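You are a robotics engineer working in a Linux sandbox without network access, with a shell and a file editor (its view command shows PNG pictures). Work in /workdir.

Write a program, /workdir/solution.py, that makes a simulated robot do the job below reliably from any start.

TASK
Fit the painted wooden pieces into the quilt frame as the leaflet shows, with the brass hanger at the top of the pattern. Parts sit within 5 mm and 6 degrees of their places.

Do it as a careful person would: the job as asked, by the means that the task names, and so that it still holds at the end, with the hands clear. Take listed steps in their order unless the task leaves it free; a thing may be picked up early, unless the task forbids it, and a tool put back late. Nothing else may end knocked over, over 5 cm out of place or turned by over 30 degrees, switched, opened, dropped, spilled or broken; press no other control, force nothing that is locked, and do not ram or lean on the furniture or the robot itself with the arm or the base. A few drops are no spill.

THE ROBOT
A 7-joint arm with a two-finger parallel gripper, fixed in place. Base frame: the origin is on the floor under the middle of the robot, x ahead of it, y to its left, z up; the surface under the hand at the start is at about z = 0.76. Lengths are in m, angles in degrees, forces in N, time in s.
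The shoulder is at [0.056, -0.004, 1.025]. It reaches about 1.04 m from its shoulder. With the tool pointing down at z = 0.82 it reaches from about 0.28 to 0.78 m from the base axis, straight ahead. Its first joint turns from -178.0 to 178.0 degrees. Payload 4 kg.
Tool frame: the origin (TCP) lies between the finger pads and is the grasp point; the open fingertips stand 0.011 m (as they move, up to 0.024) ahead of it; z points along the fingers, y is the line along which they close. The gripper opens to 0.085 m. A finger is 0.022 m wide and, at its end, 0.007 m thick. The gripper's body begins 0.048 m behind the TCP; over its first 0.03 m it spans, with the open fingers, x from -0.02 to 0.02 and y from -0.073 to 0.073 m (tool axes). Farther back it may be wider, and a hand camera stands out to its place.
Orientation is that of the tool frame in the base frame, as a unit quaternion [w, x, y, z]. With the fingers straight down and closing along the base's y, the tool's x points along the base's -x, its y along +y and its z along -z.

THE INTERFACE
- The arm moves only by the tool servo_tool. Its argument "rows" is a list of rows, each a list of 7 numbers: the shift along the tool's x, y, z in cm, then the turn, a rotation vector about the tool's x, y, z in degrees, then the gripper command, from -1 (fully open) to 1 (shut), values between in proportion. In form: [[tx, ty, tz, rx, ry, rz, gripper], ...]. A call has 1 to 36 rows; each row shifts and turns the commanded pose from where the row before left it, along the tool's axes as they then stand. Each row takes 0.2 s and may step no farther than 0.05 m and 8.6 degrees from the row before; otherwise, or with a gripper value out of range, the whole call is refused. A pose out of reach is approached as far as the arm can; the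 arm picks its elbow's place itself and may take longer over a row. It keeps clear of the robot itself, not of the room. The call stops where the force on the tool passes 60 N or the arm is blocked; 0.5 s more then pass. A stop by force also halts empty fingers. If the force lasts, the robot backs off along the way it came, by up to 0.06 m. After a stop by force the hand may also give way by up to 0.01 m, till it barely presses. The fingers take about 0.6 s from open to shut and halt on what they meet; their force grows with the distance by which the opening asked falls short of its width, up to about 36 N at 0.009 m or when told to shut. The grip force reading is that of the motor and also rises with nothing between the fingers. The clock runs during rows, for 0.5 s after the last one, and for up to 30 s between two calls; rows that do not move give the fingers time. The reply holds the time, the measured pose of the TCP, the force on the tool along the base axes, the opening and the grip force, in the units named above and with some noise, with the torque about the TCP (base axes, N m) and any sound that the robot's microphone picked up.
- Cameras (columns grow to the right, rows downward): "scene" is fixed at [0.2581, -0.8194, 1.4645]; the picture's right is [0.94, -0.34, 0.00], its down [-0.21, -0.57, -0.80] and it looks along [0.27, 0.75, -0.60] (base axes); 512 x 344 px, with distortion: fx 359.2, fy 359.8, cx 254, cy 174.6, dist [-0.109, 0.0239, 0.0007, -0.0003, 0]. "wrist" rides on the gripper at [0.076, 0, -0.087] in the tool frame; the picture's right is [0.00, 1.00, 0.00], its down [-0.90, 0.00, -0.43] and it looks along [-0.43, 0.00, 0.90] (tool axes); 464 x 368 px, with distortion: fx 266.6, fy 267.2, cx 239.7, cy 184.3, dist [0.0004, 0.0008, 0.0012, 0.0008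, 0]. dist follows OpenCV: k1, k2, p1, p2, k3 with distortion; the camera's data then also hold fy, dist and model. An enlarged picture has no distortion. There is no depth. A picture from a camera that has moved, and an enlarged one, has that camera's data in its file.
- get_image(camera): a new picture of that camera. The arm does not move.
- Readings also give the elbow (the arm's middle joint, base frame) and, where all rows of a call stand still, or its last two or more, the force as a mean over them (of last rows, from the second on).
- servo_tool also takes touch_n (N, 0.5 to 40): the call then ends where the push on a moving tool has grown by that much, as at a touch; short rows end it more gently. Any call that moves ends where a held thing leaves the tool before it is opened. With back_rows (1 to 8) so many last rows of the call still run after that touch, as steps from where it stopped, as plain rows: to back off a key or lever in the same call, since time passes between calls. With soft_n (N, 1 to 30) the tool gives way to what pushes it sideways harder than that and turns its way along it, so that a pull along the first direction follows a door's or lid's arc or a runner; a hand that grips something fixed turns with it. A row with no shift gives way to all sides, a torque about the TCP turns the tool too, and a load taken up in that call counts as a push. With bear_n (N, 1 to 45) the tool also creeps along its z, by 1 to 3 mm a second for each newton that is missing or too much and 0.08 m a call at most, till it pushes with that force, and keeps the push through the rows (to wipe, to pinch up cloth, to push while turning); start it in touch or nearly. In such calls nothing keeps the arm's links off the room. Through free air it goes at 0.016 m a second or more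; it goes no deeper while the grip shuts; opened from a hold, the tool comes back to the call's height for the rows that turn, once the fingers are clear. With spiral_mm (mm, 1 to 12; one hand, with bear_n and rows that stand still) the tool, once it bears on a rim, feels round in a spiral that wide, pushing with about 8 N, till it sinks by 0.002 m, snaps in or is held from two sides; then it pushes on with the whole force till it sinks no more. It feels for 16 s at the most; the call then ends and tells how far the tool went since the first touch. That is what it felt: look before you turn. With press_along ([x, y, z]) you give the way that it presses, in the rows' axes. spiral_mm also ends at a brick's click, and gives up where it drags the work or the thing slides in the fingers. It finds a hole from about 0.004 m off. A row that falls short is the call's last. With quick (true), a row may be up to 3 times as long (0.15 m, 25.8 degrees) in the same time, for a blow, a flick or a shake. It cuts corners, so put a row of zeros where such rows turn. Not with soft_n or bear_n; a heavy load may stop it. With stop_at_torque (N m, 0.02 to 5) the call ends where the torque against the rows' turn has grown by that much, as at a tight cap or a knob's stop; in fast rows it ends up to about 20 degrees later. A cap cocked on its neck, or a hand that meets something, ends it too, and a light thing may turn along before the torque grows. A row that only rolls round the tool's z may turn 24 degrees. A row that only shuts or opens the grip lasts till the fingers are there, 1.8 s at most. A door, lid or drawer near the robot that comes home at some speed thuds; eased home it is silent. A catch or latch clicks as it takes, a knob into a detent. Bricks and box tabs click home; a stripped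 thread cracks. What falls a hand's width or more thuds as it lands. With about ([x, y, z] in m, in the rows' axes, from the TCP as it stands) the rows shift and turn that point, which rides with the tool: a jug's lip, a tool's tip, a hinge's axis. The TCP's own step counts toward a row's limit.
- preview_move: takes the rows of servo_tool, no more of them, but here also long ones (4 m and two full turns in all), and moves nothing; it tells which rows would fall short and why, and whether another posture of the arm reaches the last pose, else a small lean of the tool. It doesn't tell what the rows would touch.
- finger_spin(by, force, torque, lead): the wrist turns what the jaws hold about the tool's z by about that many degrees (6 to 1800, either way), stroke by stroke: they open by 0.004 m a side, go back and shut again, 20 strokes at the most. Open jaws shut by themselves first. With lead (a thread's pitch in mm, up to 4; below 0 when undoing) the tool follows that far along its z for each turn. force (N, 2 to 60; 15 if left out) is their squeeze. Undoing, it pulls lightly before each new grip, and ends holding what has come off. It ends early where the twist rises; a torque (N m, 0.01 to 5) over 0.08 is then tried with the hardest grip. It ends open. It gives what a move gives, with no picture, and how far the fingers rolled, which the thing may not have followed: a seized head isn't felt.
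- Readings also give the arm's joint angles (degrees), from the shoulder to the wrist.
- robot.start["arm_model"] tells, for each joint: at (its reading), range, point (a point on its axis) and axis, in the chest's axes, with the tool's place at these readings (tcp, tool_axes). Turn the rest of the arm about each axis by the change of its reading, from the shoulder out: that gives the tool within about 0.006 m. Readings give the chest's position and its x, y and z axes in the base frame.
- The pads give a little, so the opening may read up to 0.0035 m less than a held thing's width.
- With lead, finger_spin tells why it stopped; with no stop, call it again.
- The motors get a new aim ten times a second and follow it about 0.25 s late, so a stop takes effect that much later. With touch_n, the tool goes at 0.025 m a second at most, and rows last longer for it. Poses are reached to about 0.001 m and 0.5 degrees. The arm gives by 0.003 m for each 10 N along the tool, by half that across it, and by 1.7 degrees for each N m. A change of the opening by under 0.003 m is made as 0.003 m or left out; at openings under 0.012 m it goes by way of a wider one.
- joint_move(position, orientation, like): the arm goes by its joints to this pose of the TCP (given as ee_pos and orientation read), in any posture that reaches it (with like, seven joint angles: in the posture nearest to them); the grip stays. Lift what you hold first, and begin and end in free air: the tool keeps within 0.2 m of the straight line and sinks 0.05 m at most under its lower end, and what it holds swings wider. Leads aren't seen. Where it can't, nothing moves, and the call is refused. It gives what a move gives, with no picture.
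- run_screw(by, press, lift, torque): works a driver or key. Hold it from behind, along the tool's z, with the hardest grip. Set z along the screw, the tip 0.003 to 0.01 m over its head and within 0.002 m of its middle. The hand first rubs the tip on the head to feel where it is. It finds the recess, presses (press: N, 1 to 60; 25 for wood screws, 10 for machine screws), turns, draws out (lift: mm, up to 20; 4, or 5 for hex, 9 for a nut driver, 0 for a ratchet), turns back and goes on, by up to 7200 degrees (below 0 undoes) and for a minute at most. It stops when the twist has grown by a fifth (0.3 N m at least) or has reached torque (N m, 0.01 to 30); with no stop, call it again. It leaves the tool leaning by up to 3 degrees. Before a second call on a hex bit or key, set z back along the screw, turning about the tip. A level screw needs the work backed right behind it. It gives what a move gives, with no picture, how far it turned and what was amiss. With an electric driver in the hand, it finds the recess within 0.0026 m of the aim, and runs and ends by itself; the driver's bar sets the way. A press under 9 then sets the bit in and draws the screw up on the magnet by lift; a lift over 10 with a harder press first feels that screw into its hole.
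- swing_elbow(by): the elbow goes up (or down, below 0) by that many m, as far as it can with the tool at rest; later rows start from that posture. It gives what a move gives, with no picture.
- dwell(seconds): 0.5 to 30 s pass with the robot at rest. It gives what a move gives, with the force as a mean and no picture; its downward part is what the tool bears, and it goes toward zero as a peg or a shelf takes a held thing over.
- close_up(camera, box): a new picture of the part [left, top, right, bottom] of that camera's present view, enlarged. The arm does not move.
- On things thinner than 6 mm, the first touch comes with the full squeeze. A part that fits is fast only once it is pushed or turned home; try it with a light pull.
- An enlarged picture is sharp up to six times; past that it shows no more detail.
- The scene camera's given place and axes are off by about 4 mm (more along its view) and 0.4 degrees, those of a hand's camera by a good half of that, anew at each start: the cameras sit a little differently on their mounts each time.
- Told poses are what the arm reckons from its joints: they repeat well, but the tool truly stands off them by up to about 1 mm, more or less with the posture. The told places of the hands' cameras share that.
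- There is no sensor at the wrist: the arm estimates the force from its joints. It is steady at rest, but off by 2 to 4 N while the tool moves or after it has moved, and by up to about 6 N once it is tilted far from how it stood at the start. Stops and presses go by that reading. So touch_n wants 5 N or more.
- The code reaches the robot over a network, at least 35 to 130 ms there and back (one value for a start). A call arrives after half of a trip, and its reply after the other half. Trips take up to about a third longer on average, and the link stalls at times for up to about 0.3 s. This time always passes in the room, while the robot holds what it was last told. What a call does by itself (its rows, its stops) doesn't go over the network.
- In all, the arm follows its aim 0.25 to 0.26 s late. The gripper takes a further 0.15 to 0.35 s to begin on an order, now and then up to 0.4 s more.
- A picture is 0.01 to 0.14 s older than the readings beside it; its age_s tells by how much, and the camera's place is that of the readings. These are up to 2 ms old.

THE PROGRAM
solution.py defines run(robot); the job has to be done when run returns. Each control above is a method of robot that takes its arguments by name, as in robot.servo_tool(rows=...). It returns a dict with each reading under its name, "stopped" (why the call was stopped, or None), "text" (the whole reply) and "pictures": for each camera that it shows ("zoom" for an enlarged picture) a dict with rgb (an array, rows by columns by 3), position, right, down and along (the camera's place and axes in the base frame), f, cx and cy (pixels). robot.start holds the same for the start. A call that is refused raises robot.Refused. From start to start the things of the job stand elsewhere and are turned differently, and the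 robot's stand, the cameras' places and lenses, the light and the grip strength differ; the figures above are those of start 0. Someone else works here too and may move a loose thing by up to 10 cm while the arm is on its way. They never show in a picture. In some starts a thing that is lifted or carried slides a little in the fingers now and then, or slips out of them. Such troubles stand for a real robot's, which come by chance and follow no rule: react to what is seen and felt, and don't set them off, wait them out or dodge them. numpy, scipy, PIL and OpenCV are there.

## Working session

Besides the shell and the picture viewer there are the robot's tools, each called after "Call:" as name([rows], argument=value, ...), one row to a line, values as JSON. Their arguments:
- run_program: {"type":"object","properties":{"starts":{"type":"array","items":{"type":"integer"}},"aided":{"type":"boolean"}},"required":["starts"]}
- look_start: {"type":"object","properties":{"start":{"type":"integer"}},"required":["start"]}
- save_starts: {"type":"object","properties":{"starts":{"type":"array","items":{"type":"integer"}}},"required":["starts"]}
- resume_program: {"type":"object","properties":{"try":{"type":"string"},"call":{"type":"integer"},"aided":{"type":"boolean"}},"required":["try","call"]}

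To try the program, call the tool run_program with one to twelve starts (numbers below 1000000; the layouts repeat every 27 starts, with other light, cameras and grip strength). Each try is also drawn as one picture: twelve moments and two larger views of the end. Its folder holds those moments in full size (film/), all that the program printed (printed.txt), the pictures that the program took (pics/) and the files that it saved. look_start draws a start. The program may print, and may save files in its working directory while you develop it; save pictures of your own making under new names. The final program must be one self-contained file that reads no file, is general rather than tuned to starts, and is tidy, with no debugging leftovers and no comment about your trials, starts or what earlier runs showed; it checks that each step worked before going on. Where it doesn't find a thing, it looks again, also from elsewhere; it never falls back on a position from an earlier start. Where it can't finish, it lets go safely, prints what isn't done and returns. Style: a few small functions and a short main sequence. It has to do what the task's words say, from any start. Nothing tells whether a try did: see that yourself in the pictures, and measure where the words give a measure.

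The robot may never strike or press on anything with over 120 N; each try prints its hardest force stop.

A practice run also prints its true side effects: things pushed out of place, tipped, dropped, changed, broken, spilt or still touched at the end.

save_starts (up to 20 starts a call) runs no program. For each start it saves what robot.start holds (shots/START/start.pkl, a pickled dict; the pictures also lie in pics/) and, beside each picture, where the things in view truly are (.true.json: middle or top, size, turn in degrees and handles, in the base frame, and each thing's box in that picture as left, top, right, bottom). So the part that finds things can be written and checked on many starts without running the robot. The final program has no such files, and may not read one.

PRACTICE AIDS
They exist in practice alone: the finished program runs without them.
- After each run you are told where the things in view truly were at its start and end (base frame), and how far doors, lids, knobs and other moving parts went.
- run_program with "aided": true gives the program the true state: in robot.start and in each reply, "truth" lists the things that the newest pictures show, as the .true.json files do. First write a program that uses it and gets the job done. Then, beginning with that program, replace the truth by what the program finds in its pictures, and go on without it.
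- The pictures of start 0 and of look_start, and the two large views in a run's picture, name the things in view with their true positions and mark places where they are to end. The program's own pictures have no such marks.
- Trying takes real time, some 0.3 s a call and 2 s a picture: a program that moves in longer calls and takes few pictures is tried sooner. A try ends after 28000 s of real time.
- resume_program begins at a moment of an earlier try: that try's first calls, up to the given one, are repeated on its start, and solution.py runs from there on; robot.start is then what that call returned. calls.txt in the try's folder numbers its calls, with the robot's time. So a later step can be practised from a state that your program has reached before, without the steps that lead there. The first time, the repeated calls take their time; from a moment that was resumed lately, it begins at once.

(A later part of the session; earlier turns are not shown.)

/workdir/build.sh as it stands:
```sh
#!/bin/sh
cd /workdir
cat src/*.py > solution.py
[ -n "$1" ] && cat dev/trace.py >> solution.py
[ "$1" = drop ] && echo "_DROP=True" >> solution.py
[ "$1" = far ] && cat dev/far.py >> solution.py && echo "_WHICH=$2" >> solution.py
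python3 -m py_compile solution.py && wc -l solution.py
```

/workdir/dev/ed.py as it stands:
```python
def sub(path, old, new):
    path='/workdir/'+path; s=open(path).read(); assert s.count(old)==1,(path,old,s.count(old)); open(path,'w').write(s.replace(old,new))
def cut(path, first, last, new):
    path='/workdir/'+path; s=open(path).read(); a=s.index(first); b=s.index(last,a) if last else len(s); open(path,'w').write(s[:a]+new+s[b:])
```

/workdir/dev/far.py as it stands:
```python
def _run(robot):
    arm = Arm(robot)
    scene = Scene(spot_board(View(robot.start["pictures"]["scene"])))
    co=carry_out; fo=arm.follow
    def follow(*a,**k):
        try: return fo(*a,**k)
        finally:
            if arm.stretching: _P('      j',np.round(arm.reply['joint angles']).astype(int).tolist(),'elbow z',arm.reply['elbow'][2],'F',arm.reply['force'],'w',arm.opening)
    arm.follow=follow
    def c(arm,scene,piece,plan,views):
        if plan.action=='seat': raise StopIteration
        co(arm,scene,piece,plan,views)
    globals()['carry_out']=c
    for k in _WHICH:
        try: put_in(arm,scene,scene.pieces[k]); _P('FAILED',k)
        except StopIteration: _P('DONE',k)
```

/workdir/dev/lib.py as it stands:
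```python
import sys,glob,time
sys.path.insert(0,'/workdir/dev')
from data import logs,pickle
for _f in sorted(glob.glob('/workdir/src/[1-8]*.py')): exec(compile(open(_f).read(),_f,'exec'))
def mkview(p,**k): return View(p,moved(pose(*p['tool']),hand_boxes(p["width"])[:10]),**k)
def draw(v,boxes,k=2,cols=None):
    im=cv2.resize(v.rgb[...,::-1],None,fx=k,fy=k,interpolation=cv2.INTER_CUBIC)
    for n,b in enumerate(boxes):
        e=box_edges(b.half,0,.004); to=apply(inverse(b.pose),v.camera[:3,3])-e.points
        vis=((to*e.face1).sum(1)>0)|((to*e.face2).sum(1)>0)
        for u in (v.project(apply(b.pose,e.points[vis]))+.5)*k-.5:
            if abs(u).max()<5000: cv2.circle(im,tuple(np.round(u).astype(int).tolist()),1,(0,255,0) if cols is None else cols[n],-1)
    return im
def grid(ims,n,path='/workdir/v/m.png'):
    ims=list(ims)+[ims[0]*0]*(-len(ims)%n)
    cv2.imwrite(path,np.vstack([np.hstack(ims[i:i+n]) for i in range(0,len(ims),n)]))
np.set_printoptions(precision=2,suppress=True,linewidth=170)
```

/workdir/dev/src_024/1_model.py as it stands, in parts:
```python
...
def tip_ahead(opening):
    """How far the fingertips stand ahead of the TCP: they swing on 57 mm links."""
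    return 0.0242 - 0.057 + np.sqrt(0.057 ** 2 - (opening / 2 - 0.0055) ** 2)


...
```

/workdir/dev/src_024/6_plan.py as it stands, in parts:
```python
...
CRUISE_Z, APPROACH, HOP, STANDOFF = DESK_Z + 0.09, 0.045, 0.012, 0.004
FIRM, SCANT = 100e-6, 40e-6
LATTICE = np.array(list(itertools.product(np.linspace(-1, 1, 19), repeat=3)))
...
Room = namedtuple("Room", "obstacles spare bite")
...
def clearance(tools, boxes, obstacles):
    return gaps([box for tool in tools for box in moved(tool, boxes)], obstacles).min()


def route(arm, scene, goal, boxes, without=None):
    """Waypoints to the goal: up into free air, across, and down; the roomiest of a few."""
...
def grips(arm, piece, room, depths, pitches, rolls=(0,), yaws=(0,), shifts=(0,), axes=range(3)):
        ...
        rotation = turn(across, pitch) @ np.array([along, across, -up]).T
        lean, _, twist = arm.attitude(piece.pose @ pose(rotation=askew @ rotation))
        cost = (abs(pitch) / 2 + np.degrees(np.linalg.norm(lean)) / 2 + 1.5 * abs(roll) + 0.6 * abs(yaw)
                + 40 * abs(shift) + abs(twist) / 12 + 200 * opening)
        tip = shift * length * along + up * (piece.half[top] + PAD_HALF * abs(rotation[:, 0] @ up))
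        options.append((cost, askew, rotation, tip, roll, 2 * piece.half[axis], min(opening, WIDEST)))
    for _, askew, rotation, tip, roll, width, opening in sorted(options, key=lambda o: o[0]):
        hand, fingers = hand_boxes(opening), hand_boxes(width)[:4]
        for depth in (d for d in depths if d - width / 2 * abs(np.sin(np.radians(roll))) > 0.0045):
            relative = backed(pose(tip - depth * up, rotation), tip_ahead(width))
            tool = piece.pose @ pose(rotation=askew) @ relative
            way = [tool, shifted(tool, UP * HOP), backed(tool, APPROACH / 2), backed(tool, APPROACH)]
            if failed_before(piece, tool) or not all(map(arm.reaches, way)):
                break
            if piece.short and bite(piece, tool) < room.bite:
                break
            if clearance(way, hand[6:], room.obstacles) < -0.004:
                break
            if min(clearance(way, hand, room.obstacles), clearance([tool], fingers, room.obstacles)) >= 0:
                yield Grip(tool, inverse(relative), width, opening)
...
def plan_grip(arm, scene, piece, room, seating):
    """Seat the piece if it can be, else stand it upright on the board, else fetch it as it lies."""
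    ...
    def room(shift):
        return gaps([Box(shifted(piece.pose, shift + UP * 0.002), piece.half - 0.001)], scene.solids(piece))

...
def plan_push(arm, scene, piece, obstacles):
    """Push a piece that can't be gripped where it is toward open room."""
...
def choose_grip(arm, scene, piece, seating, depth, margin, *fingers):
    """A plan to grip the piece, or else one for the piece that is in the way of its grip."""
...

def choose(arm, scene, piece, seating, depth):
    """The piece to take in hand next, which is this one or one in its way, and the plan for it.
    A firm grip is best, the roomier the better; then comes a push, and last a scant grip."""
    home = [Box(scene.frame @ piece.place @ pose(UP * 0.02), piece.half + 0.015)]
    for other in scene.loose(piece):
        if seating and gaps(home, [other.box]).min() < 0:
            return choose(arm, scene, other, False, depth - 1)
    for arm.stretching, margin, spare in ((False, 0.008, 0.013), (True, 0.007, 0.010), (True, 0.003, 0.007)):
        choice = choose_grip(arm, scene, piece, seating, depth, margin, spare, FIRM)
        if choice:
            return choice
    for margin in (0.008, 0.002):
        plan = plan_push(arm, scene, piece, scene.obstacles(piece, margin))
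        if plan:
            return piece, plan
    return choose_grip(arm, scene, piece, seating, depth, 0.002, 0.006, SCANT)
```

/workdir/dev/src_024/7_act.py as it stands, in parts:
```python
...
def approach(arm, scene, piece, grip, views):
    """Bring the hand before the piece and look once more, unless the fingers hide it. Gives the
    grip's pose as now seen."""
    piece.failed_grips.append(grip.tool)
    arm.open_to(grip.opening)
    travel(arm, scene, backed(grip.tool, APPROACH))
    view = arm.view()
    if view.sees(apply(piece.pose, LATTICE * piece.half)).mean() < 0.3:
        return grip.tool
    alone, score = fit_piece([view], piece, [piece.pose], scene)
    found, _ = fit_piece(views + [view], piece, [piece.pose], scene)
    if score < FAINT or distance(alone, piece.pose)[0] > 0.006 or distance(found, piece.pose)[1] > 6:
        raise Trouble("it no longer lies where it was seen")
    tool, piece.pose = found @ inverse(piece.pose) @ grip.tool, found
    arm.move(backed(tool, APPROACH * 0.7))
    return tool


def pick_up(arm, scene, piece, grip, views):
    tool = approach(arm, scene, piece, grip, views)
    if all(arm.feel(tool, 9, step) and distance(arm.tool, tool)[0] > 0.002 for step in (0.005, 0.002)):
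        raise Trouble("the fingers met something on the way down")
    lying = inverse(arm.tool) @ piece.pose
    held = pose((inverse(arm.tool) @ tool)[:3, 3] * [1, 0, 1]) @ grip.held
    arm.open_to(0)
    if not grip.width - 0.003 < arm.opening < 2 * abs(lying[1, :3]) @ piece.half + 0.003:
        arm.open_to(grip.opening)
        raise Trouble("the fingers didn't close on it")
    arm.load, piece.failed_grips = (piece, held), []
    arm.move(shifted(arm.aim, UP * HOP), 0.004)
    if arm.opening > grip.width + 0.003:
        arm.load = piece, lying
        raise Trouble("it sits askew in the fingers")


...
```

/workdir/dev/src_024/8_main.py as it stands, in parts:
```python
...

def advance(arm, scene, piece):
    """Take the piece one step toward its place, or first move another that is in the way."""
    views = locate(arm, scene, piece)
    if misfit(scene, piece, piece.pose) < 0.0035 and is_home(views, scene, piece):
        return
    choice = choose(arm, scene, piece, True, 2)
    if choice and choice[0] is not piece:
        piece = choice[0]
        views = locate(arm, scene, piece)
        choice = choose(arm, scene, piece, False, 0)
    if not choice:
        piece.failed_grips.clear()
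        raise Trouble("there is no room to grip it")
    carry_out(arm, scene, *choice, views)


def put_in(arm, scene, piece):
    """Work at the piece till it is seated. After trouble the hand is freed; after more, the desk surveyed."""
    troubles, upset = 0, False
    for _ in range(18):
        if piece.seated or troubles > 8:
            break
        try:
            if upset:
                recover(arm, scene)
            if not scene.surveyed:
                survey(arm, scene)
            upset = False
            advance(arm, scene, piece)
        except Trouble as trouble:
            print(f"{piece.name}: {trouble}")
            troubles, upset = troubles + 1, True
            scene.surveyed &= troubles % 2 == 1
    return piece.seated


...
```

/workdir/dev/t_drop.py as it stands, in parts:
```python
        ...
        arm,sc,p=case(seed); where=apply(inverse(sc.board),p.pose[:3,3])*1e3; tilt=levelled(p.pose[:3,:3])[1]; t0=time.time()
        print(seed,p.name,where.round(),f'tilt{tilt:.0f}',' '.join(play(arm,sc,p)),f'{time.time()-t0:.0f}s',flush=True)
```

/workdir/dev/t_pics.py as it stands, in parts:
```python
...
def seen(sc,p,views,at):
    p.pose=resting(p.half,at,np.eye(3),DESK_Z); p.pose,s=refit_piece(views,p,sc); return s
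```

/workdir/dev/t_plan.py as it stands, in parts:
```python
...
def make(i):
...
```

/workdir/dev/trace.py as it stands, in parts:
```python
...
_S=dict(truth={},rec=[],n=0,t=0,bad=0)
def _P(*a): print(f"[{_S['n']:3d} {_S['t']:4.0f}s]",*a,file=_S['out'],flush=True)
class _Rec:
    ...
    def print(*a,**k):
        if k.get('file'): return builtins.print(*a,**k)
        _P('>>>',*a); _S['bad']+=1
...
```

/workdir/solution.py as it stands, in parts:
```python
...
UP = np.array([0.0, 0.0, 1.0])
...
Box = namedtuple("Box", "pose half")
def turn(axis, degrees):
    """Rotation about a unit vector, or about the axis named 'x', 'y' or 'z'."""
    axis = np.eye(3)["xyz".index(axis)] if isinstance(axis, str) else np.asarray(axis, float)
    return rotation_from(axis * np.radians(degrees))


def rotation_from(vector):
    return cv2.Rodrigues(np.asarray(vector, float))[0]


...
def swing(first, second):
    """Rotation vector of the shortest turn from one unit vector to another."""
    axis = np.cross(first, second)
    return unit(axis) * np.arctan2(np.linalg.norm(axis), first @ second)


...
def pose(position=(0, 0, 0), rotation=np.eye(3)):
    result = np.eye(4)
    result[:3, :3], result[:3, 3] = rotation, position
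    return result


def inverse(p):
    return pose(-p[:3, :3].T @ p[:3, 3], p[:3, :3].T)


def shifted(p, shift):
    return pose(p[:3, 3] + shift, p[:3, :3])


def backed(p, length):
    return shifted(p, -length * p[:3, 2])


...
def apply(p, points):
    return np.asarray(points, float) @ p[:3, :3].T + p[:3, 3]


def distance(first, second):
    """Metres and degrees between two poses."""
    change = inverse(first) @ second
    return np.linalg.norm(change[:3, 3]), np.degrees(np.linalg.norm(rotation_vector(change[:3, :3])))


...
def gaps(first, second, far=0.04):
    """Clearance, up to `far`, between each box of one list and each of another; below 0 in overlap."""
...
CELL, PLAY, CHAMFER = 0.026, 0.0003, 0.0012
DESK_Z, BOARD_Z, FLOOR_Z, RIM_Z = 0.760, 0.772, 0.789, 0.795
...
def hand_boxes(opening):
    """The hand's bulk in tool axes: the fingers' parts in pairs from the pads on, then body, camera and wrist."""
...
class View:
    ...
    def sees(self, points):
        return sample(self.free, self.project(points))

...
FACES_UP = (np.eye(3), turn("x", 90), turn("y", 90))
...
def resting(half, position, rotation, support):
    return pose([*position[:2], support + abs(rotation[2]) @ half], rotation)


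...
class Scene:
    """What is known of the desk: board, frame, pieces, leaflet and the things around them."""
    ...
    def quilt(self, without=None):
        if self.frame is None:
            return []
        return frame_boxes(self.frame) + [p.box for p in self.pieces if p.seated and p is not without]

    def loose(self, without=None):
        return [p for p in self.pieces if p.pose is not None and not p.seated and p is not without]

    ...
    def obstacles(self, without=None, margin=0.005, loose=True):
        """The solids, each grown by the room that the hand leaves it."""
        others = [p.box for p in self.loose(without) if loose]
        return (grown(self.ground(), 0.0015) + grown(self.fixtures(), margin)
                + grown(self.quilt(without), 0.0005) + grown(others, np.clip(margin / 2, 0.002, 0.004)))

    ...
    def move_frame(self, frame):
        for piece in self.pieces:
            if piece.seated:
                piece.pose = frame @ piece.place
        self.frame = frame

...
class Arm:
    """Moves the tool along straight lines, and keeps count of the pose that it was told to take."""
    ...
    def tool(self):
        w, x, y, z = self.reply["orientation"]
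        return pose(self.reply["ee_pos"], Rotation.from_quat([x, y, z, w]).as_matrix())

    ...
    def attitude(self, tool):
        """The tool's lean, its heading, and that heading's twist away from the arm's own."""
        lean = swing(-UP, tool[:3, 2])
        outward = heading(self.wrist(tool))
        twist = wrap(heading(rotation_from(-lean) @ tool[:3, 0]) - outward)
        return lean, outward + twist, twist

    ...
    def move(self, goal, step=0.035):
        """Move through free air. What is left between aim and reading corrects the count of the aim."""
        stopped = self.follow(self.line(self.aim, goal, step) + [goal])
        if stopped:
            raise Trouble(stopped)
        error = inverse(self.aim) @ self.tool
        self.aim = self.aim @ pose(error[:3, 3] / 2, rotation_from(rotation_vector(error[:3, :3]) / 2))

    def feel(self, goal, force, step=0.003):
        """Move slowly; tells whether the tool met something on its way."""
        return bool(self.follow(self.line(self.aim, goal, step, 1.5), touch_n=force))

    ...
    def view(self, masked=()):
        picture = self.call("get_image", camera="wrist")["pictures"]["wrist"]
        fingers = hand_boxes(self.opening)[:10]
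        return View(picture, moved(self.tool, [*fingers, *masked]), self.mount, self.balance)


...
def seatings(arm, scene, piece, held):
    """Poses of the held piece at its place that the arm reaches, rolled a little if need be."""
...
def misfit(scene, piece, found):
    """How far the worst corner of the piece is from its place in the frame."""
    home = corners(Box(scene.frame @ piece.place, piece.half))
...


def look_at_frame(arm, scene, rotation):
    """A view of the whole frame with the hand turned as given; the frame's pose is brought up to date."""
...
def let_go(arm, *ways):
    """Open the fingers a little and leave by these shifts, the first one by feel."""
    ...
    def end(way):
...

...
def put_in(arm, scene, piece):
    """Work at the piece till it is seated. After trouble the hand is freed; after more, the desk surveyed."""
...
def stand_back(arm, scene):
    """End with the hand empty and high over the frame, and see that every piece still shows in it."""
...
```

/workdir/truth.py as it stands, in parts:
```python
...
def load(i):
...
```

```bash
cd /workdir && cat dev/t_pics.py dev/t_map.py dev/x.sh dev/ed.py dev/sum.sh; head -30 dev/t_plan.py; nproc
```

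```text
from lib import *
import json,glob,os
def pics(run):
    out=[]
    for f in sorted(glob.glob(f'/workdir/runs/{run}/pics/*_wrist.json'),key=lambda f:int(os.path.basename(f).split('_')[0])):
        p=json.load(open(f)); p['n']=int(os.path.basename(f).split('_')[0]); p['file']=f[:-4]+'png'; out.append(p)
    return out
CAM=pose([.076,0,-.087],np.array([[0,1,0],[-.9,0,-.436],[-.436,0,.9]]).T)
def tool_of(p):
    c=pose(p['position'],Rotation.from_matrix(np.array([p['right'],p['down'],p['along']]).T).as_matrix()); return c@inverse(CAM)
def pview(p,mount=None,bal=np.ones(3),w=.085):
    q={**p,'rgb':cv2.imread(p['file'])[...,::-1].copy()}; return View(q,moved(tool_of(p),hand_boxes(w)[:10]),mount,bal)
if __name__=='__main__':
    for p in pics(sys.argv[1]):
        if int(sys.argv[2])<=p['n']<=int(sys.argv[3]): t=tool_of(p); print(p['n'],t[:3,3].round(3).tolist(),t[:3,2].round(2).tolist(),t[:3,1].round(2).tolist())
import types
def rebuild(run):
    P=pics(run); P=[p for p in P if p['n']>0]; D={p['n']:p for p in P}
    s=json.load(open(f'/workdir/runs/{run}/pics/000_scene.json')); s['rgb']=cv2.imread(f'/workdir/runs/{run}/pics/000_scene.png')[...,::-1].copy()
    first=[pview(p) for p in P[:11]]
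    sc=Scene(spot_board(View(s))); sc.board=fit_board(first[:8],sc.board); bal=white_balance(first[:8],sc.board)
    for v in first: v.balance=bal
    fr,_=spot_frame(first[:8],sc.board); mount=calibrate(first,fr)
    for v in first: v.camera=v.told@mount
    sc.frame=fr; sc.frame=fit_frame(first[8:],sc)[0]; sc.board=fit_board(first[:8],sc.board); sc.leaflet=fit_leaflet(first[:8],sc.board)
    arm=Arm(types.SimpleNamespace(start=pickle.load(open('/workdir/shots/0/start.pkl','rb'))))
    return arm,sc,(lambda n,w=.085:pview(D[n],mount,bal,w)),D
def upto(sc,k):
    for p in sc.pieces[:k]: p.pose=sc.frame@p.place; p.seated=True
    return sc.pieces[k]
def seen(sc,p,views,at):
    p.pose=resting(p.half,at,np.eye(3),DESK_Z); p.pose,s=refit_piece(views,p,sc); return s
from t_plan import *
COL=dict(brown=(40,70,120),cream=(220,235,240),blue=(200,90,30),orange=(30,130,240),teal=(170,170,20),yellow=(30,210,230),red=(30,30,220))
def draw(sc,title,S=560,win=(-.33,.36,-.62,.62)):
    im=np.full((int((win[1]-win[0])*S),int((win[3]-win[2])*S),3),(150,180,200),np.uint8)
    def poly(b,c,fill=True):
        q=apply(inverse(sc.board),corners(b)); px=np.c_[(win[3]-q[:,1])*S,(win[1]-q[:,0])*S].round().astype(np.int32); h=cv2.convexHull(px)
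        if fill: cv2.fillConvexPoly(im,h,c)
        cv2.polylines(im,[h],True,(0,0,0),1)
    poly(sc.ground()[1],(150,150,150))
    for b in sc.quilt(): poly(b,(90,130,170))
    for p in sc.loose(): poly(p.box,COL[p.colour])
    for b in sc.fixtures(): poly(b,(0,0,0),False)
    cv2.putText(im,title,(5,20),0,.7,(0,0,255),2); return im
if __name__=='__main__':
    ims=[draw(make(int(i))[1],i) for i in sys.argv[1:]]
    while len(ims)%2: ims.append(ims[0]*0)
    cv2.imwrite('/workdir/v/m.png',np.vstack([np.hstack(ims[i:i+2]) for i in range(0,len(ims),2)]))
#!/bin/sh
# run a scratch script with dev on the path
cp "$1" /workdir/dev/_scratch_$$.py; shift; cd /workdir/dev; python3 _scratch_$$.py "$@"; rm -f _scratch_$$.py
def sub(path, old, new):
    path='/workdir/'+path; s=open(path).read(); assert s.count(old)==1,(path,old,s.count(old)); open(path,'w').write(s.replace(old,new))
def cut(path, first, last, new):
    path='/workdir/'+path; s=open(path).read(); a=s.index(first); b=s.index(last,a) if last else len(s); open(path,'w').write(s[:a]+new+s[b:])
#!/bin/sh
# the unusual lines of a run's log
for d in "$@"; do for f in /workdir/runs/$d/out.txt; do echo "== $f"
awk '/BAD|False|>>>|CRASH|STOP|SOUND|Error|File|search|lay|push|none|balance/ && !/unassigned.bad: \[\]/ && !(/refit .* x1 /) {print;next} /refit .* x2 0\.[0-4]/||/held 0\.[0-3]/||/frame 0\.[0-4]/||/at_home 0\.0/ {print}' $f | cut -c1-${W:-175} | head -${N:-45}; done; done
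from t_near import *
import types
S0=pickle.load(open('/workdir/shots/0/start.pkl','rb'))
def make(i):
    B,th=layouts()[i]; sc=Scene(B); sc.frame=B@pose([-.009,.17,FLOOR_Z-BOARD_Z])
    if 'leaflet' in th: sc.leaflet=pose(th['leaflet']['centre'],turn('z',wrap(th['leaflet']['yaw']+90))@turn('y',-54))
    else: sc.leaflet=B@pose([.275,.105,.1205],turn('y',-54))
    for p in sc.pieces:
        t=th[p.name]; tilt=min(t['tilt'],180-t['tilt']); c=np.array(t['centre'])
        best=None
        for ax in 'xy':
          for s in (1,-1):
            for dy in (0,90) if p.half[0]<.015 else (0,):
                R=turn('z',t['yaw']+dy)@turn(ax,s*tilt); P=pose(c,R); b=Box(P,p.half)
                e=abs(underside(b)-t['foot_top_z'][0])+max(0,-gaps([b],sc.ground()).min())
                if best is None or e<best[0]-1e-6: best=(e,P)
        p.pose=best[1]
        if tilt in(0,90): p.pose=resting(p.half,c,p.pose[:3,:3],DESK_Z if t['foot_top_z'][0]<.766 else BOARD_Z)
    arm=Arm(types.SimpleNamespace(start=S0)); return arm,sc
def tell(arm,p,plan):
    g=plan.grip; lean=np.degrees(np.linalg.norm(arm.attitude(g.tool)[0])); mis=distance(p.pose,g.tool@g.held)[1]
    s=f'w{g.width*1e3:.0f} lean{lean:.0f} mis{mis:.0f} tw{arm.attitude(g.tool)[2]:.0f}'
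    if plan.action=="lay":
        t=plan.end@inverse(g.held); s+=f' -> lean{np.degrees(np.linalg.norm(arm.attitude(t)[0])):.0f} left{levelled(plan.end[:3,:3])[1]:.0f}/{np.degrees(np.arccos(min(1,abs(plan.end[2,2])))):.0f} drop{(underside(Box(plan.end,p.half))-BOARD_Z)*1e3:.0f}'
    return s
def simulate(arm,sc,name):
    for goal in sc.pieces:
        for step in range(6):
            t0=time.time(); ch=choose(arm,sc,goal,True,2); dt=time.time()-t0
            if ch is None: print(name,goal.name,'NO PLAN',round(dt,1),apply(inverse(sc.board),goal.pose[:3,3])*1e3,levelled(goal.pose[:3,:3])[1]); break
2
```

```bash
cd /workdir/dev && python3 t_pics.py 025_start210 535 585; sed -n 495,522p ../runs/025_start210/calls.txt | tr '\n' ';'
```

```text
535 [0.664, -0.26, 0.904] [0.04, -0.32, -0.95] [-0.44, -0.85, 0.27]
537 [0.632, -0.321, 0.903] [0.28, 0.17, -0.94] [-0.4, -0.87, -0.28]
542 [0.687, -0.31, 0.863] [0.0, -0.0, -1.0] [-0.96, 0.28, -0.0]
549 [0.65, 0.171, 0.905] [0.0, -0.0, -1.0] [-0.04, -1.0, 0.0]
554 [0.573, 0.168, 0.92] [0.24, -0.22, -0.95] [0.22, -0.94, 0.27]
556 [0.59, 0.102, 0.92] [0.11, 0.31, -0.95] [0.27, -0.92, -0.27]
562 [0.46, -0.332, 1.013] [0.13, -0.12, -0.98] [-0.64, -0.77, 0.0]
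564 [0.463, -0.106, 1.012] [0.17, -0.05, -0.98] [-0.25, -0.97, 0.0]
566 [0.473, 0.115, 1.012] [0.17, 0.05, -0.98] [0.27, -0.96, -0.0]
568 [0.488, 0.342, 1.011] [0.14, 0.11, -0.98] [0.63, -0.78, 0.0]
571 [0.695, 0.336, 1.012] [0.16, 0.08, -0.98] [-0.02, -1.0, -0.09]
574 [0.682, 0.111, 1.012] [0.18, 0.03, -0.98] [0.18, -0.98, 0.0]
576 [0.673, -0.116, 1.012] [0.18, -0.03, -0.98] [-0.18, -0.98, -0.0]
578 [0.669, -0.345, 1.012] [0.16, -0.09, -0.98] [-0.49, -0.87, -0.0]
581 [0.586, 0.152, 0.96] [0.16, 0.05, -0.98] [0.96, 0.21, 0.17]
583 [0.572, 0.159, 0.958] [0.17, 0.06, -0.98] [0.3, -0.95, -0.0]
585 [0.579, 0.173, 0.961] [0.17, 0.04, -0.98] [-0.91, -0.38, -0.18]
495 775.8 s servo_tool;496 777.4 s servo_tool;497 778.9 s servo_tool;498 782.9 s servo_tool;499 783.0 s get_image;500 784.5 s servo_tool;501 785.6 s servo_tool;502 787.6 s servo_tool;503 789.7 s servo_tool;504 789.8 s get_image;505 791.7 s servo_tool;506 791.9 s get_image;507 822.9 s servo_tool;508 825.4 s servo_tool;509 826.8 s joint_move;510 829.9 s servo_tool;511 830.0 s get_image;512 832.4 s servo_tool;513 832.6 s get_image;514 834.9 s servo_tool;515 835.0 s get_image;516 837.5 s servo_tool;517 837.6 s get_image;518 840.0 s servo_tool;519 841.0 s servo_tool;520 841.2 s get_image;521 842.2 s servo_tool;522 844.5 s servo_tool;
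```

```bash
cd /workdir && python3 -c "
import cv2,numpy as np
ims=[cv2.imread(f'runs/025_start210/pics/{n}_wrist.png') for n in (542,549,554,556)]
cv2.imwrite('v/a.png',np.vstack([np.hstack(ims[:2]),np.hstack(ims[2:])]))"; sed -n 488,504p runs/025_start210/calls.txt | tr '\n' ';'
```

```text
488 763.0 s get_image;489 765.8 s servo_tool;490 769.8 s servo_tool;491 770.9 s servo_tool;492 771.0 s get_image;493 772.1 s servo_tool;494 774.1 s servo_tool;495 775.8 s servo_tool;496 777.4 s servo_tool;497 778.9 s servo_tool;498 782.9 s servo_tool;499 783.0 s get_image;500 784.5 s servo_tool;501 785.6 s servo_tool;502 787.6 s servo_tool;503 789.7 s servo_tool;504 789.8 s get_image;
```

View /workdir/v/a.png

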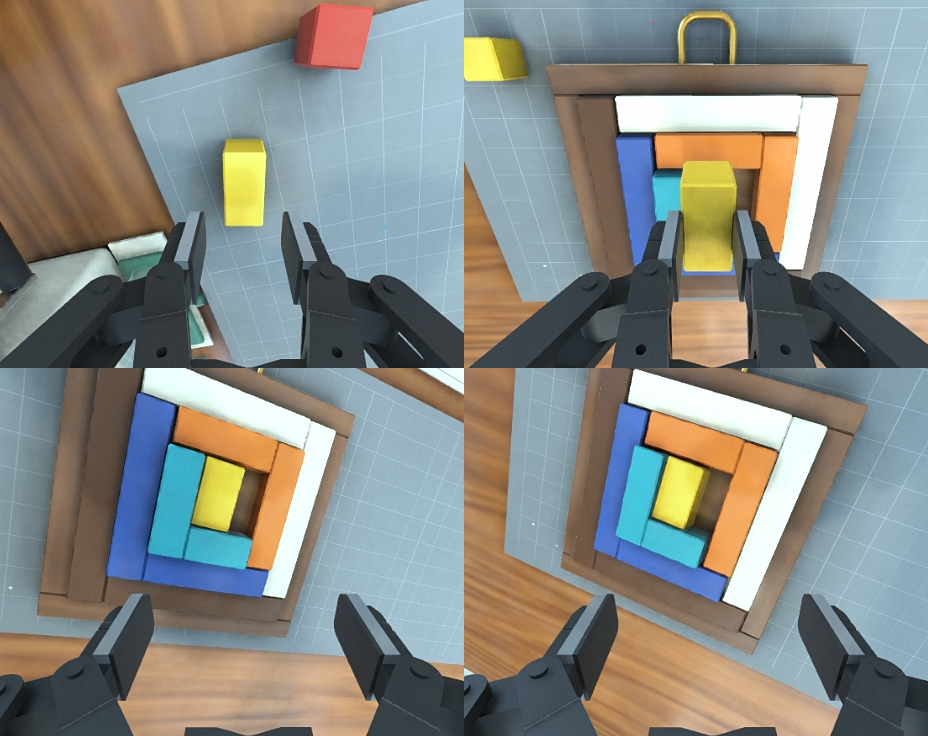

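```bash
cd /workdir && cat > /tmp/e.py <<'EOF'
from ed import *
cut('src/6_plan.py','def choose(arm, scene, piece, seating, depth):',None,'''def make_room(arm, scene, piece):
    """A seated piece that hems this one in and can be lifted out, the latest first, with the plan for that."""
    for other in reversed(scene.pieces):
        if other.seated and not piece.seated and gaps([piece.box], [other.box]).min() < 0.015:
            choice = choose_grip(arm, scene, other, False, 0, 0.003, 0.007, FIRM)
            if choice:
                return choice
    return None


def choose(arm, scene, piece, seating, depth):
    """The piece to take in hand next, which is this one or one in its way, and the plan for it.
    A firm grip is best, the roomier the better; then come a push, a scant grip, and undoing a step."""
    home = [Box(scene.frame @ piece.place @ pose(UP * 0.02), piece.half + 0.015)]
    seated_later = [other for other in scene.pieces[scene.pieces.index(piece) + 1:] if other.seated]
    for other in scene.loose(piece) + seated_later[::-1]:
        if seating and gaps(home, [other.box]).min() < 0:
            return choose(arm, scene, other, False, depth - 1)
    for arm.stretching, margin, spare in ((False, 0.008, 0.013), (True, 0.007, 0.010), (True, 0.003, 0.007)):
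        choice = choose_grip(arm, scene, piece, seating, depth, margin, spare, FIRM)
        if choice:
            return choice
    for margin in (0.008, 0.002):
        plan = plan_push(arm, scene, piece, scene.obstacles(piece, margin))
        if plan:
            return piece, plan
    return choose_grip(arm, scene, piece, seating, depth, 0.002, 0.006, SCANT) or make_room(arm, scene, piece)


''')
EOF
dev/x.sh /tmp/e.py; ./build.sh; head -20 dev/lib.py
cat > dev/t_well.py <<'EOF'
from t_map import *
def case(seed):
    rng=np.random.default_rng(seed); arm,sc=make(int(rng.integers(27))); k=1+seed%11; p=sc.pieces[k]
    for q in sc.pieces[:k]: q.pose=sc.frame@q.place; q.seated=True
    walls=sc.quilt()[1:]
    def free(P): return gaps([Box(P,p.half)],walls).min()>=0
    for _ in range(200000):
        R=sc.frame[:3,:3]@turn('z',rng.choice([0,90],p=[.5,.5]))@FACES_UP[rng.choice(2)]
        P=resting(p.half,apply(sc.frame,[*rng.uniform(-1,1,2)*(.08 if k<9 else .04),0]),R,FLOOR_Z)
        if free(P): break
    for _ in range(rng.integers(1,3)):
        d=sc.frame[:3,:3]@turn('z',90*rng.integers(4))@[.0005,0,0]
        if _==0 and abs(d@R[:,0])>.0002 and p.half[0]>.02: d=turn('z',90)@d
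        while free(shifted(P,d)): P=shifted(P,d)
    p.pose=P; return arm,sc,p
def play(arm,sc,goal):
    log=[]; arm.aim=arm.home()
    for step in range(30):
        if goal.seated: return log
        due=next(p for p in sc.pieces if not p.seated)
        if misfit(sc,due,due.pose)<.0035: due.seated=True; log.append('home'); continue
        ch=choose(arm,sc,due,True,2)
        if ch is None: return log+['NO PLAN']
        p,plan=ch; log.append(('OUT' if p.seated else plan.action)+str(sc.pieces.index(p))); was=p.seated; p.seated=False
        if was: log[-1]+=f'({plan.action[0]} w{plan.grip.width*1e3:.0f} m{distance(p.pose,plan.grip.tool@plan.grip.held)[1]:.0f} l{np.degrees(np.linalg.norm(arm.attitude(plan.grip.tool)[0])):.0f})'
        if plan.action=='seat': p.pose=sc.frame@p.place; p.seated=True; continue
        r=plan.end[:3,:3]
        try: route(arm,sc,backed(plan.grip.tool,APPROACH),hand_boxes(plan.grip.opening))
        except Trouble: log.append('NOROUTE')
        if plan.action=='push':
            log[-1]+=f'[{distance(p.pose,plan.end)[0]*1e3:.0f}]'; p.pose=plan.end; continue
        if abs(p.pose[2,:3]).argmax()!=2 and abs(r[2,2])>.5: r=rotation_from(swing(r[:,2]*np.sign(r[2,2]),UP))@r
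        p.pose=resting(p.half,plan.end[:3,3],r,BOARD_Z)
    return log+['LOOP']
if __name__=='__main__':
    for seed in (range(*map(int,sys.argv[1].split(':'))) if ':' in sys.argv[1] else map(int,sys.argv[1:])):
        arm,sc,p=case(seed); L=inverse(sc.frame)@p.pose; t0=time.time()
        print(seed,sc.pieces.index(p),(L[:2,3]/CELL).round(1),'xy'[int(abs(L[1,0])>.5)],'side' if abs(L[2,2])<.5 else 'up',':',' '.join(play(arm,sc,p)),f'{time.time()-t0:.0f}s',flush=True)
EOF
cp solution.py /tmp/v3.py; cd dev; (timeout 560 python3 t_well.py 0:33 > /tmp/w1.txt 2>&1 & timeout 560 python3 t_well.py 33:66 > /tmp/w2.txt 2>&1; wait); cat /tmp/w1.txt /tmp/w2.txt
```

```text
1664 solution.py
import sys,glob,time
sys.path.insert(0,'/workdir/dev')
from data import logs,pickle
for _f in sorted(glob.glob('/workdir/src/[1-8]*.py')): exec(compile(open(_f).read(),_f,'exec'))
def mkview(p,**k): return View(p,moved(pose(*p['tool']),hand_boxes(p["width"])[:10]),**k)
def draw(v,boxes,k=2,cols=None):
    im=cv2.resize(v.rgb[...,::-1],None,fx=k,fy=k,interpolation=cv2.INTER_CUBIC)
    for n,b in enumerate(boxes):
        e=box_edges(b.half,0,.004); to=apply(inverse(b.pose),v.camera[:3,3])-e.points
        vis=((to*e.face1).sum(1)>0)|((to*e.face2).sum(1)>0)
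        for u in (v.project(apply(b.pose,e.points[vis]))+.5)*k-.5:
            if abs(u).max()<5000: cv2.circle(im,tuple(np.round(u).astype(int).tolist()),1,(0,255,0) if cols is None else cols[n],-1)
    return im
def grid(ims,n,path='/workdir/v/m.png'):
    ims=list(ims)+[ims[0]*0]*(-len(ims)%n)
    cv2.imwrite(path,np.vstack([np.hstack(ims[i:i+n]) for i in range(0,len(ims),n)]))
np.set_printoptions(precision=2,suppress=True,linewidth=170)
0 1 [0.2 2.2] x side : lay1 seat1 1s
1 2 [ 3.2 -0.5] y side : lay2 seat2 1s
2 3 [1.  2.2] x side : lay3 seat3 1s
3 4 [ 0. -2.] x up : seat4 0s
4 5 [-0.5 -2.1] x side : lay5 seat5 1s
5 6 [-1.1 -0.5] y side : OUT4(l w26 m6 l6) push6[30] lay6 OUT5(l w26 m6 l6) seat4 seat5 seat6 124s
6 7 [0.5 1. ] x up : lay7 seat7 2s
7 8 [-0.9 -0. ] y side : OUT6(l w26 m6 l6) OUT5(l w26 m0 l57) lay8 seat5 OUT7(l w26 m6 l6) seat6 seat7 lay8 seat8 221s
8 9 [0.5 0. ] x up : lay9 seat9 3s
9 10 [ 1.  -0.5] y up : seat10 0s
33 1 [0.5 2. ] x up : NO PLAN 32s
34 2 [ 0.5 -3.2] x side : lay2 seat2 1s
35 3 [ 0.5 -2. ] x up : OUT1(l w26 m0 l0) push3[40] lay3 OUT2(l w26 m0 l0) seat1 seat2 seat3 40s
36 4 [2.1 0. ] y side : lay4 seat4 1s
37 5 [0. 1.] x up : OUT3(l w26 m0 l0) push5[40] lay5 OUT4(l w26 m6 l6) seat3 seat4 seat5 90s
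38 6 [0.5 1.1] x side : OUT5(l w26 m6 l6) OUT4(l w26 m6 l10) lay6 seat4 seat5 seat6 56s
39 7 [0.7 1.1] x side : lay7 seat7 1s
40 8 [1. 0.] y up : seat8 0s
41 9 [-0.4 -0.9] x side : lay9 seat9 262s
```

```bash
cd /workdir && cat > /tmp/e.py <<'EOF'
from ed import *
sub('src/7_act.py','''    """Bring the hand before the piece and look once more, unless the fingers hide it. Gives the
    grip's pose as now seen."""''','''    """Bring the hand before the piece and look once more, unless it is seated or the fingers hide it.
    Gives the grip's pose as now seen."""''')
sub('src/7_act.py','''    if view.sees(apply(piece.pose, LATTICE * piece.half)).mean() < 0.3:''','''    if piece.seated or view.sees(apply(piece.pose, LATTICE * piece.half)).mean() < 0.3:''')
sub('src/7_act.py','''    arm.load, piece.failed_grips = (piece, held), []''','''    arm.load, piece.failed_grips, piece.seated = (piece, held), [], False''')
sub('src/6_plan.py','''    for margin in (0.008, 0.002):
        plan = plan_push(arm, scene, piece, scene.obstacles(piece, margin))''','''    for margin in (0.008, 0.002):
        plan = not piece.seated and plan_push(arm, scene, piece, scene.obstacles(piece, margin))''')
sub('src/8_main.py','''    if choice and choice[0] is not piece:''','''    if choice and choice[0] is not piece and not choice[0].seated:''')
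sub('src/8_main.py','''    """Work at the piece till it is seated. After trouble the hand is freed; after more, the desk surveyed."""
    troubles, upset = 0, False
    for _ in range(18):''','''    """Work till the piece is seated, and before it any that had to come out again.
    After trouble the hand is freed; after more, the desk surveyed."""
    troubles, upset = 0, False
    for _ in range(24):''')
sub('src/8_main.py','''            advance(arm, scene, piece)
        except''','''            advance(arm, scene, next(due for due in scene.pieces if not due.seated))
        except''')
EOF
dev/x.sh /tmp/e.py; ./build.sh
cd dev; (timeout 1500 python3 t_well.py 10 21 32 43 54 65 76 87 98 109 19 30 52 63 > /tmp/w1.txt 2>&1 & timeout 1500 python3 t_well.py 20 31 42 53 64 75 86 97 108 18 29 51 17 28 50 > /tmp/w2.txt 2>&1; wait); cat /tmp/w1.txt /tmp/w2.txt
```

```text
1665 solution.py
Still running in the background as job /tmp/bash_jobs.1000/f32b32a402bd (pid 4788).
```

```bash
sleep 330; cat /tmp/w1.txt /tmp/w2.txt
```

```text
10 11 [ 0.9 -0. ] y side : OUT10(l w26 m0 l22) OUT8(l w78 m0 l0) lay11 OUT9(l w26 m0 l0) seat8 seat9 seat10 seat11 939s
21 11 [ 1. -0.] y up : home 0s
20 10 [0.5 0. ] x up : OUT9(l w26 m15 l0) lay10 seat9 seat10 207s
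31 10 [ 0.5 -0.9] x side : OUT9(l w26 m0 l22) NO PLAN 759s
42 10 [-0.  -0.5] y up : OUT8(l w78 m0 l0) lay10 OUT9(l w26 m0 l0) seat8 seat9 seat10 314s
```

```bash
cd /workdir && cat > /tmp/e.py <<'EOF'
from ed import *
sub('src/6_plan.py','''        for depth in (d for d in depths if d - width / 2 * abs(np.sin(np.radians(roll))) > 0.0045):
            relative = backed(pose(tip - depth * up, rotation), tip_ahead(width))
            tool = piece.pose @ pose(rotation=askew) @ relative
''','''        base, on_top = piece.pose @ pose(rotation=askew), backed(pose(tip, rotation), tip_ahead(width))
        deep_enough = [d for d in depths if d - width / 2 * abs(np.sin(np.radians(roll))) > 0.0045]
        if deep_enough and clearance([base @ shifted(on_top, -deep_enough[-1] * up)], hand[:4], room.obstacles) < 0:
            continue
        for depth in deep_enough:
            relative = shifted(on_top, -depth * up)
            tool = base @ relative
''')
sub('src/6_plan.py','''gaps([piece.box], [other.box]).min() < 0.015:''','''gaps([piece.box], [other.box]).min() < 0.03:''')
EOF
dev/x.sh /tmp/e.py; ./build.sh; cat > /tmp/p.py <<'EOF'
from t_well import *
import cProfile,pstats
arm,sc,p=case(31); pr=cProfile.Profile(); t=time.time(); pr.enable(); print(play(arm,sc,p)); pr.disable(); print(time.time()-t)
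pstats.Stats(pr).sort_stats('cumtime').print_stats(22)
EOF
timeout 570 dev/x.sh /tmp/p.py | cut -c1-150
```

```text
1669 solution.py
```

```bash
cd /workdir && pkill -f _scratch; rm -f dev/_scratch_*; cat > /tmp/p.py <<'EOF'
from t_well import *
import cProfile,pstats
arm,sc,p=case(31); pr=cProfile.Profile(); t=time.time(); pr.enable(); print(plan_grip(arm,sc,p,Room(sc.obstacles(p,.008),.013,FIRM),True)); pr.disable(); print(time.time()-t)
pstats.Stats(pr).sort_stats('cumtime').print_stats(16)
EOF
timeout 570 dev/x.sh /tmp/p.py | cut -c1-150; ps aux --sort=-%cpu | head -4
```

```text
None
16.488065719604492
         18081714 function calls in 16.488 seconds

   Ordered by: cumulative time
   List reduced from 148 to 16 due to restriction <16>

   ncalls  tottime  percall  cumtime  percall filename:lineno(function)
        1    0.000    0.000   16.487   16.487 /workdir/src/6_plan.py:227(plan_grip)
        2    0.020    0.010   16.487    8.244 /workdir/src/6_plan.py:205(plan_onto_board)
        2    1.669    0.834   15.453    7.727 /workdir/src/6_plan.py:91(grips)
    33684    2.514    0.000    6.563    0.000 /workdir/src/1_model.py:116(gaps)
    33636    0.073    0.000    6.525    0.000 /workdir/src/6_plan.py:21(clearance)
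    35474    0.152    0.000    2.392    0.000 /workdir/src/5_arm.py:56(attitude)
    35476    0.160    0.000    1.786    0.000 /workdir/src/1_model.py:37(swing)
   133933    0.331    0.000    1.222    0.000 /workdir/src/1_model.py:23(turn)
   169409    0.090    0.000    1.019    0.000 /workdir/src/1_model.py:29(rotation_from)
        2    0.060    0.030    1.013    0.507 /workdir/src/6_plan.py:157(free_places)
   169409    0.901    0.000    0.901    0.000 {Rodrigues}


USER       PID %CPU %MEM    VSZ   RSS TTY      STAT START   TIME COMMAND
root         1  0.4  0.3  65220 13468 ?        S<Ll Jan03   2:02 /process_api --firecracker-init --addr 0.0.0.0:2024 --max-ws-buffer-size 32768 --block-local-connections --log-vsock-port 5002 --control-vsock-port 5001 --listen-vsock-port 2024 --tcp-readiness-only --auth-required
root      4469  0.1  0.0      0     0 ?        I    03:08   0:05 [kdamond.0]
```

```bash
cd /workdir && cat > dev/well.py <<'EOF'

def _run(robot):
    robot.start=dict(robot.get_image(camera='scene'))
    robot.start.setdefault('arm_model',{'point':_POINTS})
    _P('keys',list(robot.start))
    arm = Arm(robot); arm.grip=1.0
    scene = Scene(pose([.613,0,BOARD_Z],turn('z',-2)))
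    fp=find_pieces
    def first(views,sc):
        if not _S.get('once'):
            _S['once']=True
            for p in sc.pieces[:10]: p.seated=True
            sc.move_frame(sc.frame)
        return fp(views,sc)
    globals()['find_pieces']=first
    ly,sy,red=scene.pieces[10:]
    _P('RESULT long yellow',put_in(arm,scene,ly))
    keep=sy.place,sy.outward; sy.place=pose([0,0,sy.place[2,3]],sy.place[:3,:3]); sy.outward=red.outward
    sp=seat_piece
    def wrong(arm,scene,piece):
        seat,held=seatings(arm,scene,piece,arm.load[1])[0]
        look_at_frame(arm,scene,(seat@inverse(held))[:3,:3])
        seat,held=seatings(arm,scene,piece,arm.load[1])[0]; tool=shifted(seat@inverse(held),.002*scene.frame[:3,0])
        arm.move(shifted(tool,UP*.04)); arm.feel(shifted(tool,UP*.014),10,.002); let_go(arm,UP*.012,UP*.025)
        raise StopIteration
    sw=scene.side_wall; scene.side_wall=lambda p:.021
    globals()['seat_piece']=wrong
    try: put_in(arm,scene,sy)
    except StopIteration: pass
    globals()['seat_piece']=sp; scene.side_wall=sw; sy.place,sy.outward=keep
    _P('RESULT short yellow',put_in(arm,scene,sy))
    _P('RESULT red',put_in(arm,scene,red))
    stand_back(arm,scene)
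EOF
./build.sh dev; cat dev/well.py >> solution.py; python3 - <<'EOF' >> solution.py
import pickle
s=pickle.load(open('/workdir/shots/0/start.pkl','rb')); print('_POINTS =',[list(map(float,p)) for p in s['arm_model']['point']])
EOF
tail -1 solution.py; python3 -m py_compile solution.py
cd dev; nohup python3 t_well.py 32 43 54 65 76 87 98 109 19 30 52 63 > /tmp/w1.txt 2>&1 &
cd /workdir/dev; nohup python3 t_well.py 31 53 64 75 86 97 108 18 29 51 17 28 50 > /tmp/w2.txt 2>&1 &
```

```text
1761 solution.py
_POINTS = [[0.06, 0.0, -0.1284], [0.056, -0.0036, 0.0], [0.1148, -0.078, 0.1879], [0.1749, -0.1435, 0.3787], [0.3432, -0.0212, 0.3934], [0.4303, 0.0387, 0.3994], [0.4303, 0.0391, 0.232]]
```

Call:
resume_program(try="025_start210", call=509, aided=true)

```text
start 210: the program ran to its end; ended at 827 s after 1 calls; force stops 0; side effects: none; picture: runs/026_start210/film.png
truly, at the start (base frame, m): red center block middle [0.621, -0.38, 0.792], turned 70.0 degrees; short yellow strip middle [0.731, 0.316, 0.787], turned -2.0 degrees; long yellow strip middle [0.687, -0.311, 0.787], turned 74.0 degrees; short teal strip middle [0.423, 0.343, 0.775], turned 30.0 degrees; long teal strip middle [0.463, -0.419, 0.773], turned -9.0 degrees; short orange strip middle [0.405, -0.3, 0.77], turned -19.0 degrees; long orange strip middle [0.558, -0.185, 0.782], turned -92.0 degrees; short blue strip middle [0.496, -0.281, 0.782], turned 90.0 degrees; long blue strip middle [0.565, -0.319, 0.782], turned -89.0 degrees; short cream strip middle [0.614, -0.255, 0.779], turned -92.0 degrees; long cream strip middle [0.668, 0.369, 0.779], turned -2.0 degrees; short brown strip middle [0.724, -0.142, 0.779], turned -84.0 degrees; long brown strip middle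 [0.591, 0.321, 0.779], turned -2.0 degrees; grey project board middle [0.613, 0.0, 0.766], turned -92.0 degrees; coin tube rack middle [0.796, -0.202, 0.804], slid to -0.0 (shut 0.0, open 0.04); coin sorter middle [0.841, -0.204, 0.85], turned -92.0 degrees
truly, at the end (base frame, m): red center block middle [0.621, -0.38, 0.792], turned 70.0 degrees; short yellow strip middle [0.731, 0.316, 0.787], turned -2.0 degrees; long yellow strip middle [0.623, 0.168, 0.802], turned 176.0 degrees; short teal strip middle [0.583, 0.16, 0.804], turned 88.0 degrees; long teal strip middle [0.611, 0.198, 0.804], turned 178.0 degrees; short orange strip middle [0.664, 0.167, 0.799], turned 88.0 degrees; long orange strip middle [0.622, 0.117, 0.799], turned -2.0 degrees; short blue strip middle [0.558, 0.161, 0.799], turned -92.0 degrees; long blue strip middle [0.612, 0.223, 0.799], turned -2.0 degrees; short cream strip middle [0.689, 0.167, 0.796], turned 88.0 degrees; long cream strip middle [0.62, 0.092, 0.796], turned -2.0 degrees; short brown strip middle [0.532, 0.161, 0.796], turned -92.0 degrees; long brown strip middle [0.613, 0.249, 0.796], turned -2.0 degrees; grey project board middle [0.613, 0.0, 0.766], turned -92.0 degrees; quilt frame middle [0.628, 0.17, 0.783], turned -92.0 degrees
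truly, parts that move: coin tube rack slides from 0 (shut) to 40 (open) mm: -0 at the start, -0 to -0 on the way, -0 at the end; stapler arm turns from 0 (shut) to 12 (open) degrees: -0 at the start, -0 to -0 on the way, -0 at the end; coin sorter crank turns from 0 (shut) to 360 (open) degrees: -0 at the start, -0 to -0 on the way, -0 at the end; top right desk drawer slides from 0 (shut) to 297 (open) mm: 0 at the start, 0 to 0 on the way, 0 at the end
```

```bash
cd /workdir && cat runs/026_start210/out.txt | cut -c1-300
```

```text
[  1    0s] keys ['stopped', 'text', 'taken', 'truth', 'pictures', 'arm_model']
[  1    0s] CRASH Traceback (most recent call last):
  File "solution.py", line 1759, in run
    try: _run(_Rec(robot))
         ~~~~^^^^^^^^^^^^^
  File "solution.py", line 1767, in _run
    arm = Arm(robot); arm.grip=1.0
  File "solution.py", line 782, in __init__
    self.aim, self.grip, self.load = self.tool, -1.0, None
                                     ^^^^^^^^^
  File "solution.py", line 789, in tool
    w, x, y, z = self.reply["orientation"]
                 ~~~~~~~~~~^^^^^^^^^^^^^^^
KeyError: 'orientation'
```

```bash
cd /workdir && sed -i "s/robot.start=dict(robot.get_image(camera='scene'))/robot.start=dict(robot.start)/" dev/well.py solution.py; tail -1 solution.py >> dev/well.py; cat /tmp/w1.txt /tmp/w2.txt
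```

```text
32 11 [ 0.5 -0. ] y side : OUT8(l w78 m0 l0) OUT9(l w52 m0 l0) lay11 seat8 OUT10(l w26 m0 l0) seat9 seat10 lay11 seat11 150s
43 11 [0.3 0. ] y side : OUT10(l w26 m16 l17) OUT9(l w26 m15 l0) lay11 seat9 seat10 lay11 seat11 118s
54 11 [0.9 0. ] y side : OUT10(l w26 m0 l22) OUT9(l w26 m0 l0) seat9 OUT9(l w26 m0 l0) seat9 OUT9(l w26 m0 l0) seat9 OUT9(l w26 m0 l0) seat9 OUT9(l w26 m0 l0) seat9 OUT9(l w26 m0 l0) seat9 OUT9(l w26 m0 l0) seat9 OUT9(l w26 m0 l0) seat9 OUT9(l w26 m0 l0) seat9 OUT9(l w26 m0 l0) seat9 OUT9(l w26 m0 l0) seat9 OUT9(l w26 m0 l0) seat9 OUT9(l w26 m0 l0) seat9 OUT9(l w26 m0 l0) seat9 OUT9(l w26 m0 l0) LOOP 916s
65 11 [1. 0.] y up : home 0s
76 11 [ 0.1 -0. ] y side : OUT10(l w26 m0 l0) OUT9(l w26 m0 l0) lay11 seat9 seat10 lay11 seat11 128s
87 11 [ 0.1 -0. ] x up : OUT10(l w26 m0 l0) OUT9(l w26 m0 l0) lay11 seat9 seat10 seat11 88s
98 11 [-0.  0.] x up : OUT10(l w26 m15 l0) OUT9(l w26 m15 l0) lay11 seat9 seat10 seat11 88s
109 11 [ 0.5 -0. ] y side : OUT8(l w78 m0 l0) OUT9(l w52 m0 l0) lay11 seat8 OUT10(l w26 m0 l0) seat9 seat10 lay11 seat11 168s
19 9 [ 0.2 -0.9] x side : lay9 lay9 seat9 75s
30 9 [ 0.3 -0.9] x side : lay9 lay9 seat9 106s
```

Call:
resume_program(try="025_start210", call=509, aided=true)

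```text
start 210: the program ran to its end; ended at 1908 s after 547 calls; force stops 0; side effects: none; picture: runs/027_start210/film.png
truly, at the start (base frame, m): red center block middle [0.621, -0.38, 0.792], turned 70.0 degrees; short yellow strip middle [0.731, 0.316, 0.787], turned -2.0 degrees; long yellow strip middle [0.687, -0.311, 0.787], turned 74.0 degrees; short teal strip middle [0.423, 0.343, 0.775], turned 30.0 degrees; long teal strip middle [0.463, -0.419, 0.773], turned -9.0 degrees; short orange strip middle [0.405, -0.3, 0.77], turned -19.0 degrees; long orange strip middle [0.558, -0.185, 0.782], turned -92.0 degrees; short blue strip middle [0.496, -0.281, 0.782], turned 90.0 degrees; long blue strip middle [0.565, -0.319, 0.782], turned -89.0 degrees; short cream strip middle [0.614, -0.255, 0.779], turned -92.0 degrees; long cream strip middle [0.668, 0.369, 0.779], turned -2.0 degrees; short brown strip middle [0.724, -0.142, 0.779], turned -84.0 degrees; long brown strip middle [0.591, 0.321, 0.779], turned -2.0 degrees; grey project board middle [0.613, 0.0, 0.766], turned -92.0 degrees; coin tube rack middle [0.796, -0.202, 0.804], slid to -0.0 (shut 0.0, open 0.04); coin sorter middle [0.841, -0.204, 0.85], turned -92.0 degrees
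truly, at the end (base frame, m): red center block middle [0.608, 0.168, 0.809], turned 85.0 degrees; short yellow strip middle [0.635, 0.167, 0.804], turned 175.0 degrees; long yellow strip middle [0.617, 0.14, 0.804], turned -5.0 degrees; short teal strip middle [0.58, 0.159, 0.804], turned 85.0 degrees; long teal strip middle [0.611, 0.195, 0.804], turned 175.0 degrees; short orange strip middle [0.661, 0.165, 0.799], turned 85.0 degrees; long orange strip middle [0.616, 0.115, 0.799], turned -5.0 degrees; short blue strip middle [0.554, 0.16, 0.799], turned -95.0 degrees; long blue strip middle [0.613, 0.221, 0.799], turned -5.0 degrees; short cream strip middle [0.686, 0.161, 0.796], turned 85.0 degrees; long cream strip middle [0.614, 0.089, 0.796], turned -5.0 degrees; short brown strip middle [0.529, 0.163, 0.796], turned -95.0 degrees; long brown strip middle [0.615, 0.246, 0.796], turned -5.0 degrees; quilt frame middle [0.625, 0.167, 0.783], turned -95.0 degrees; grey project board middle [0.613, 0.0, 0.766], turned -92.0 degrees; leaflet middle [0.896, 0.106, 0.893], turned -93.0 degrees
truly, parts that move: coin tube rack slides from 0 (shut) to 40 (open) mm: -0 at the start, -0 to -0 on the way, -0 at the end; stapler arm turns from 0 (shut) to 12 (open) degrees: -0 at the start, -0 to -0 on the way, -0 at the end; coin sorter crank turns from 0 (shut) to 360 (open) degrees: -0 at the start, -0 to -0 on the way, -0 at the end
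```

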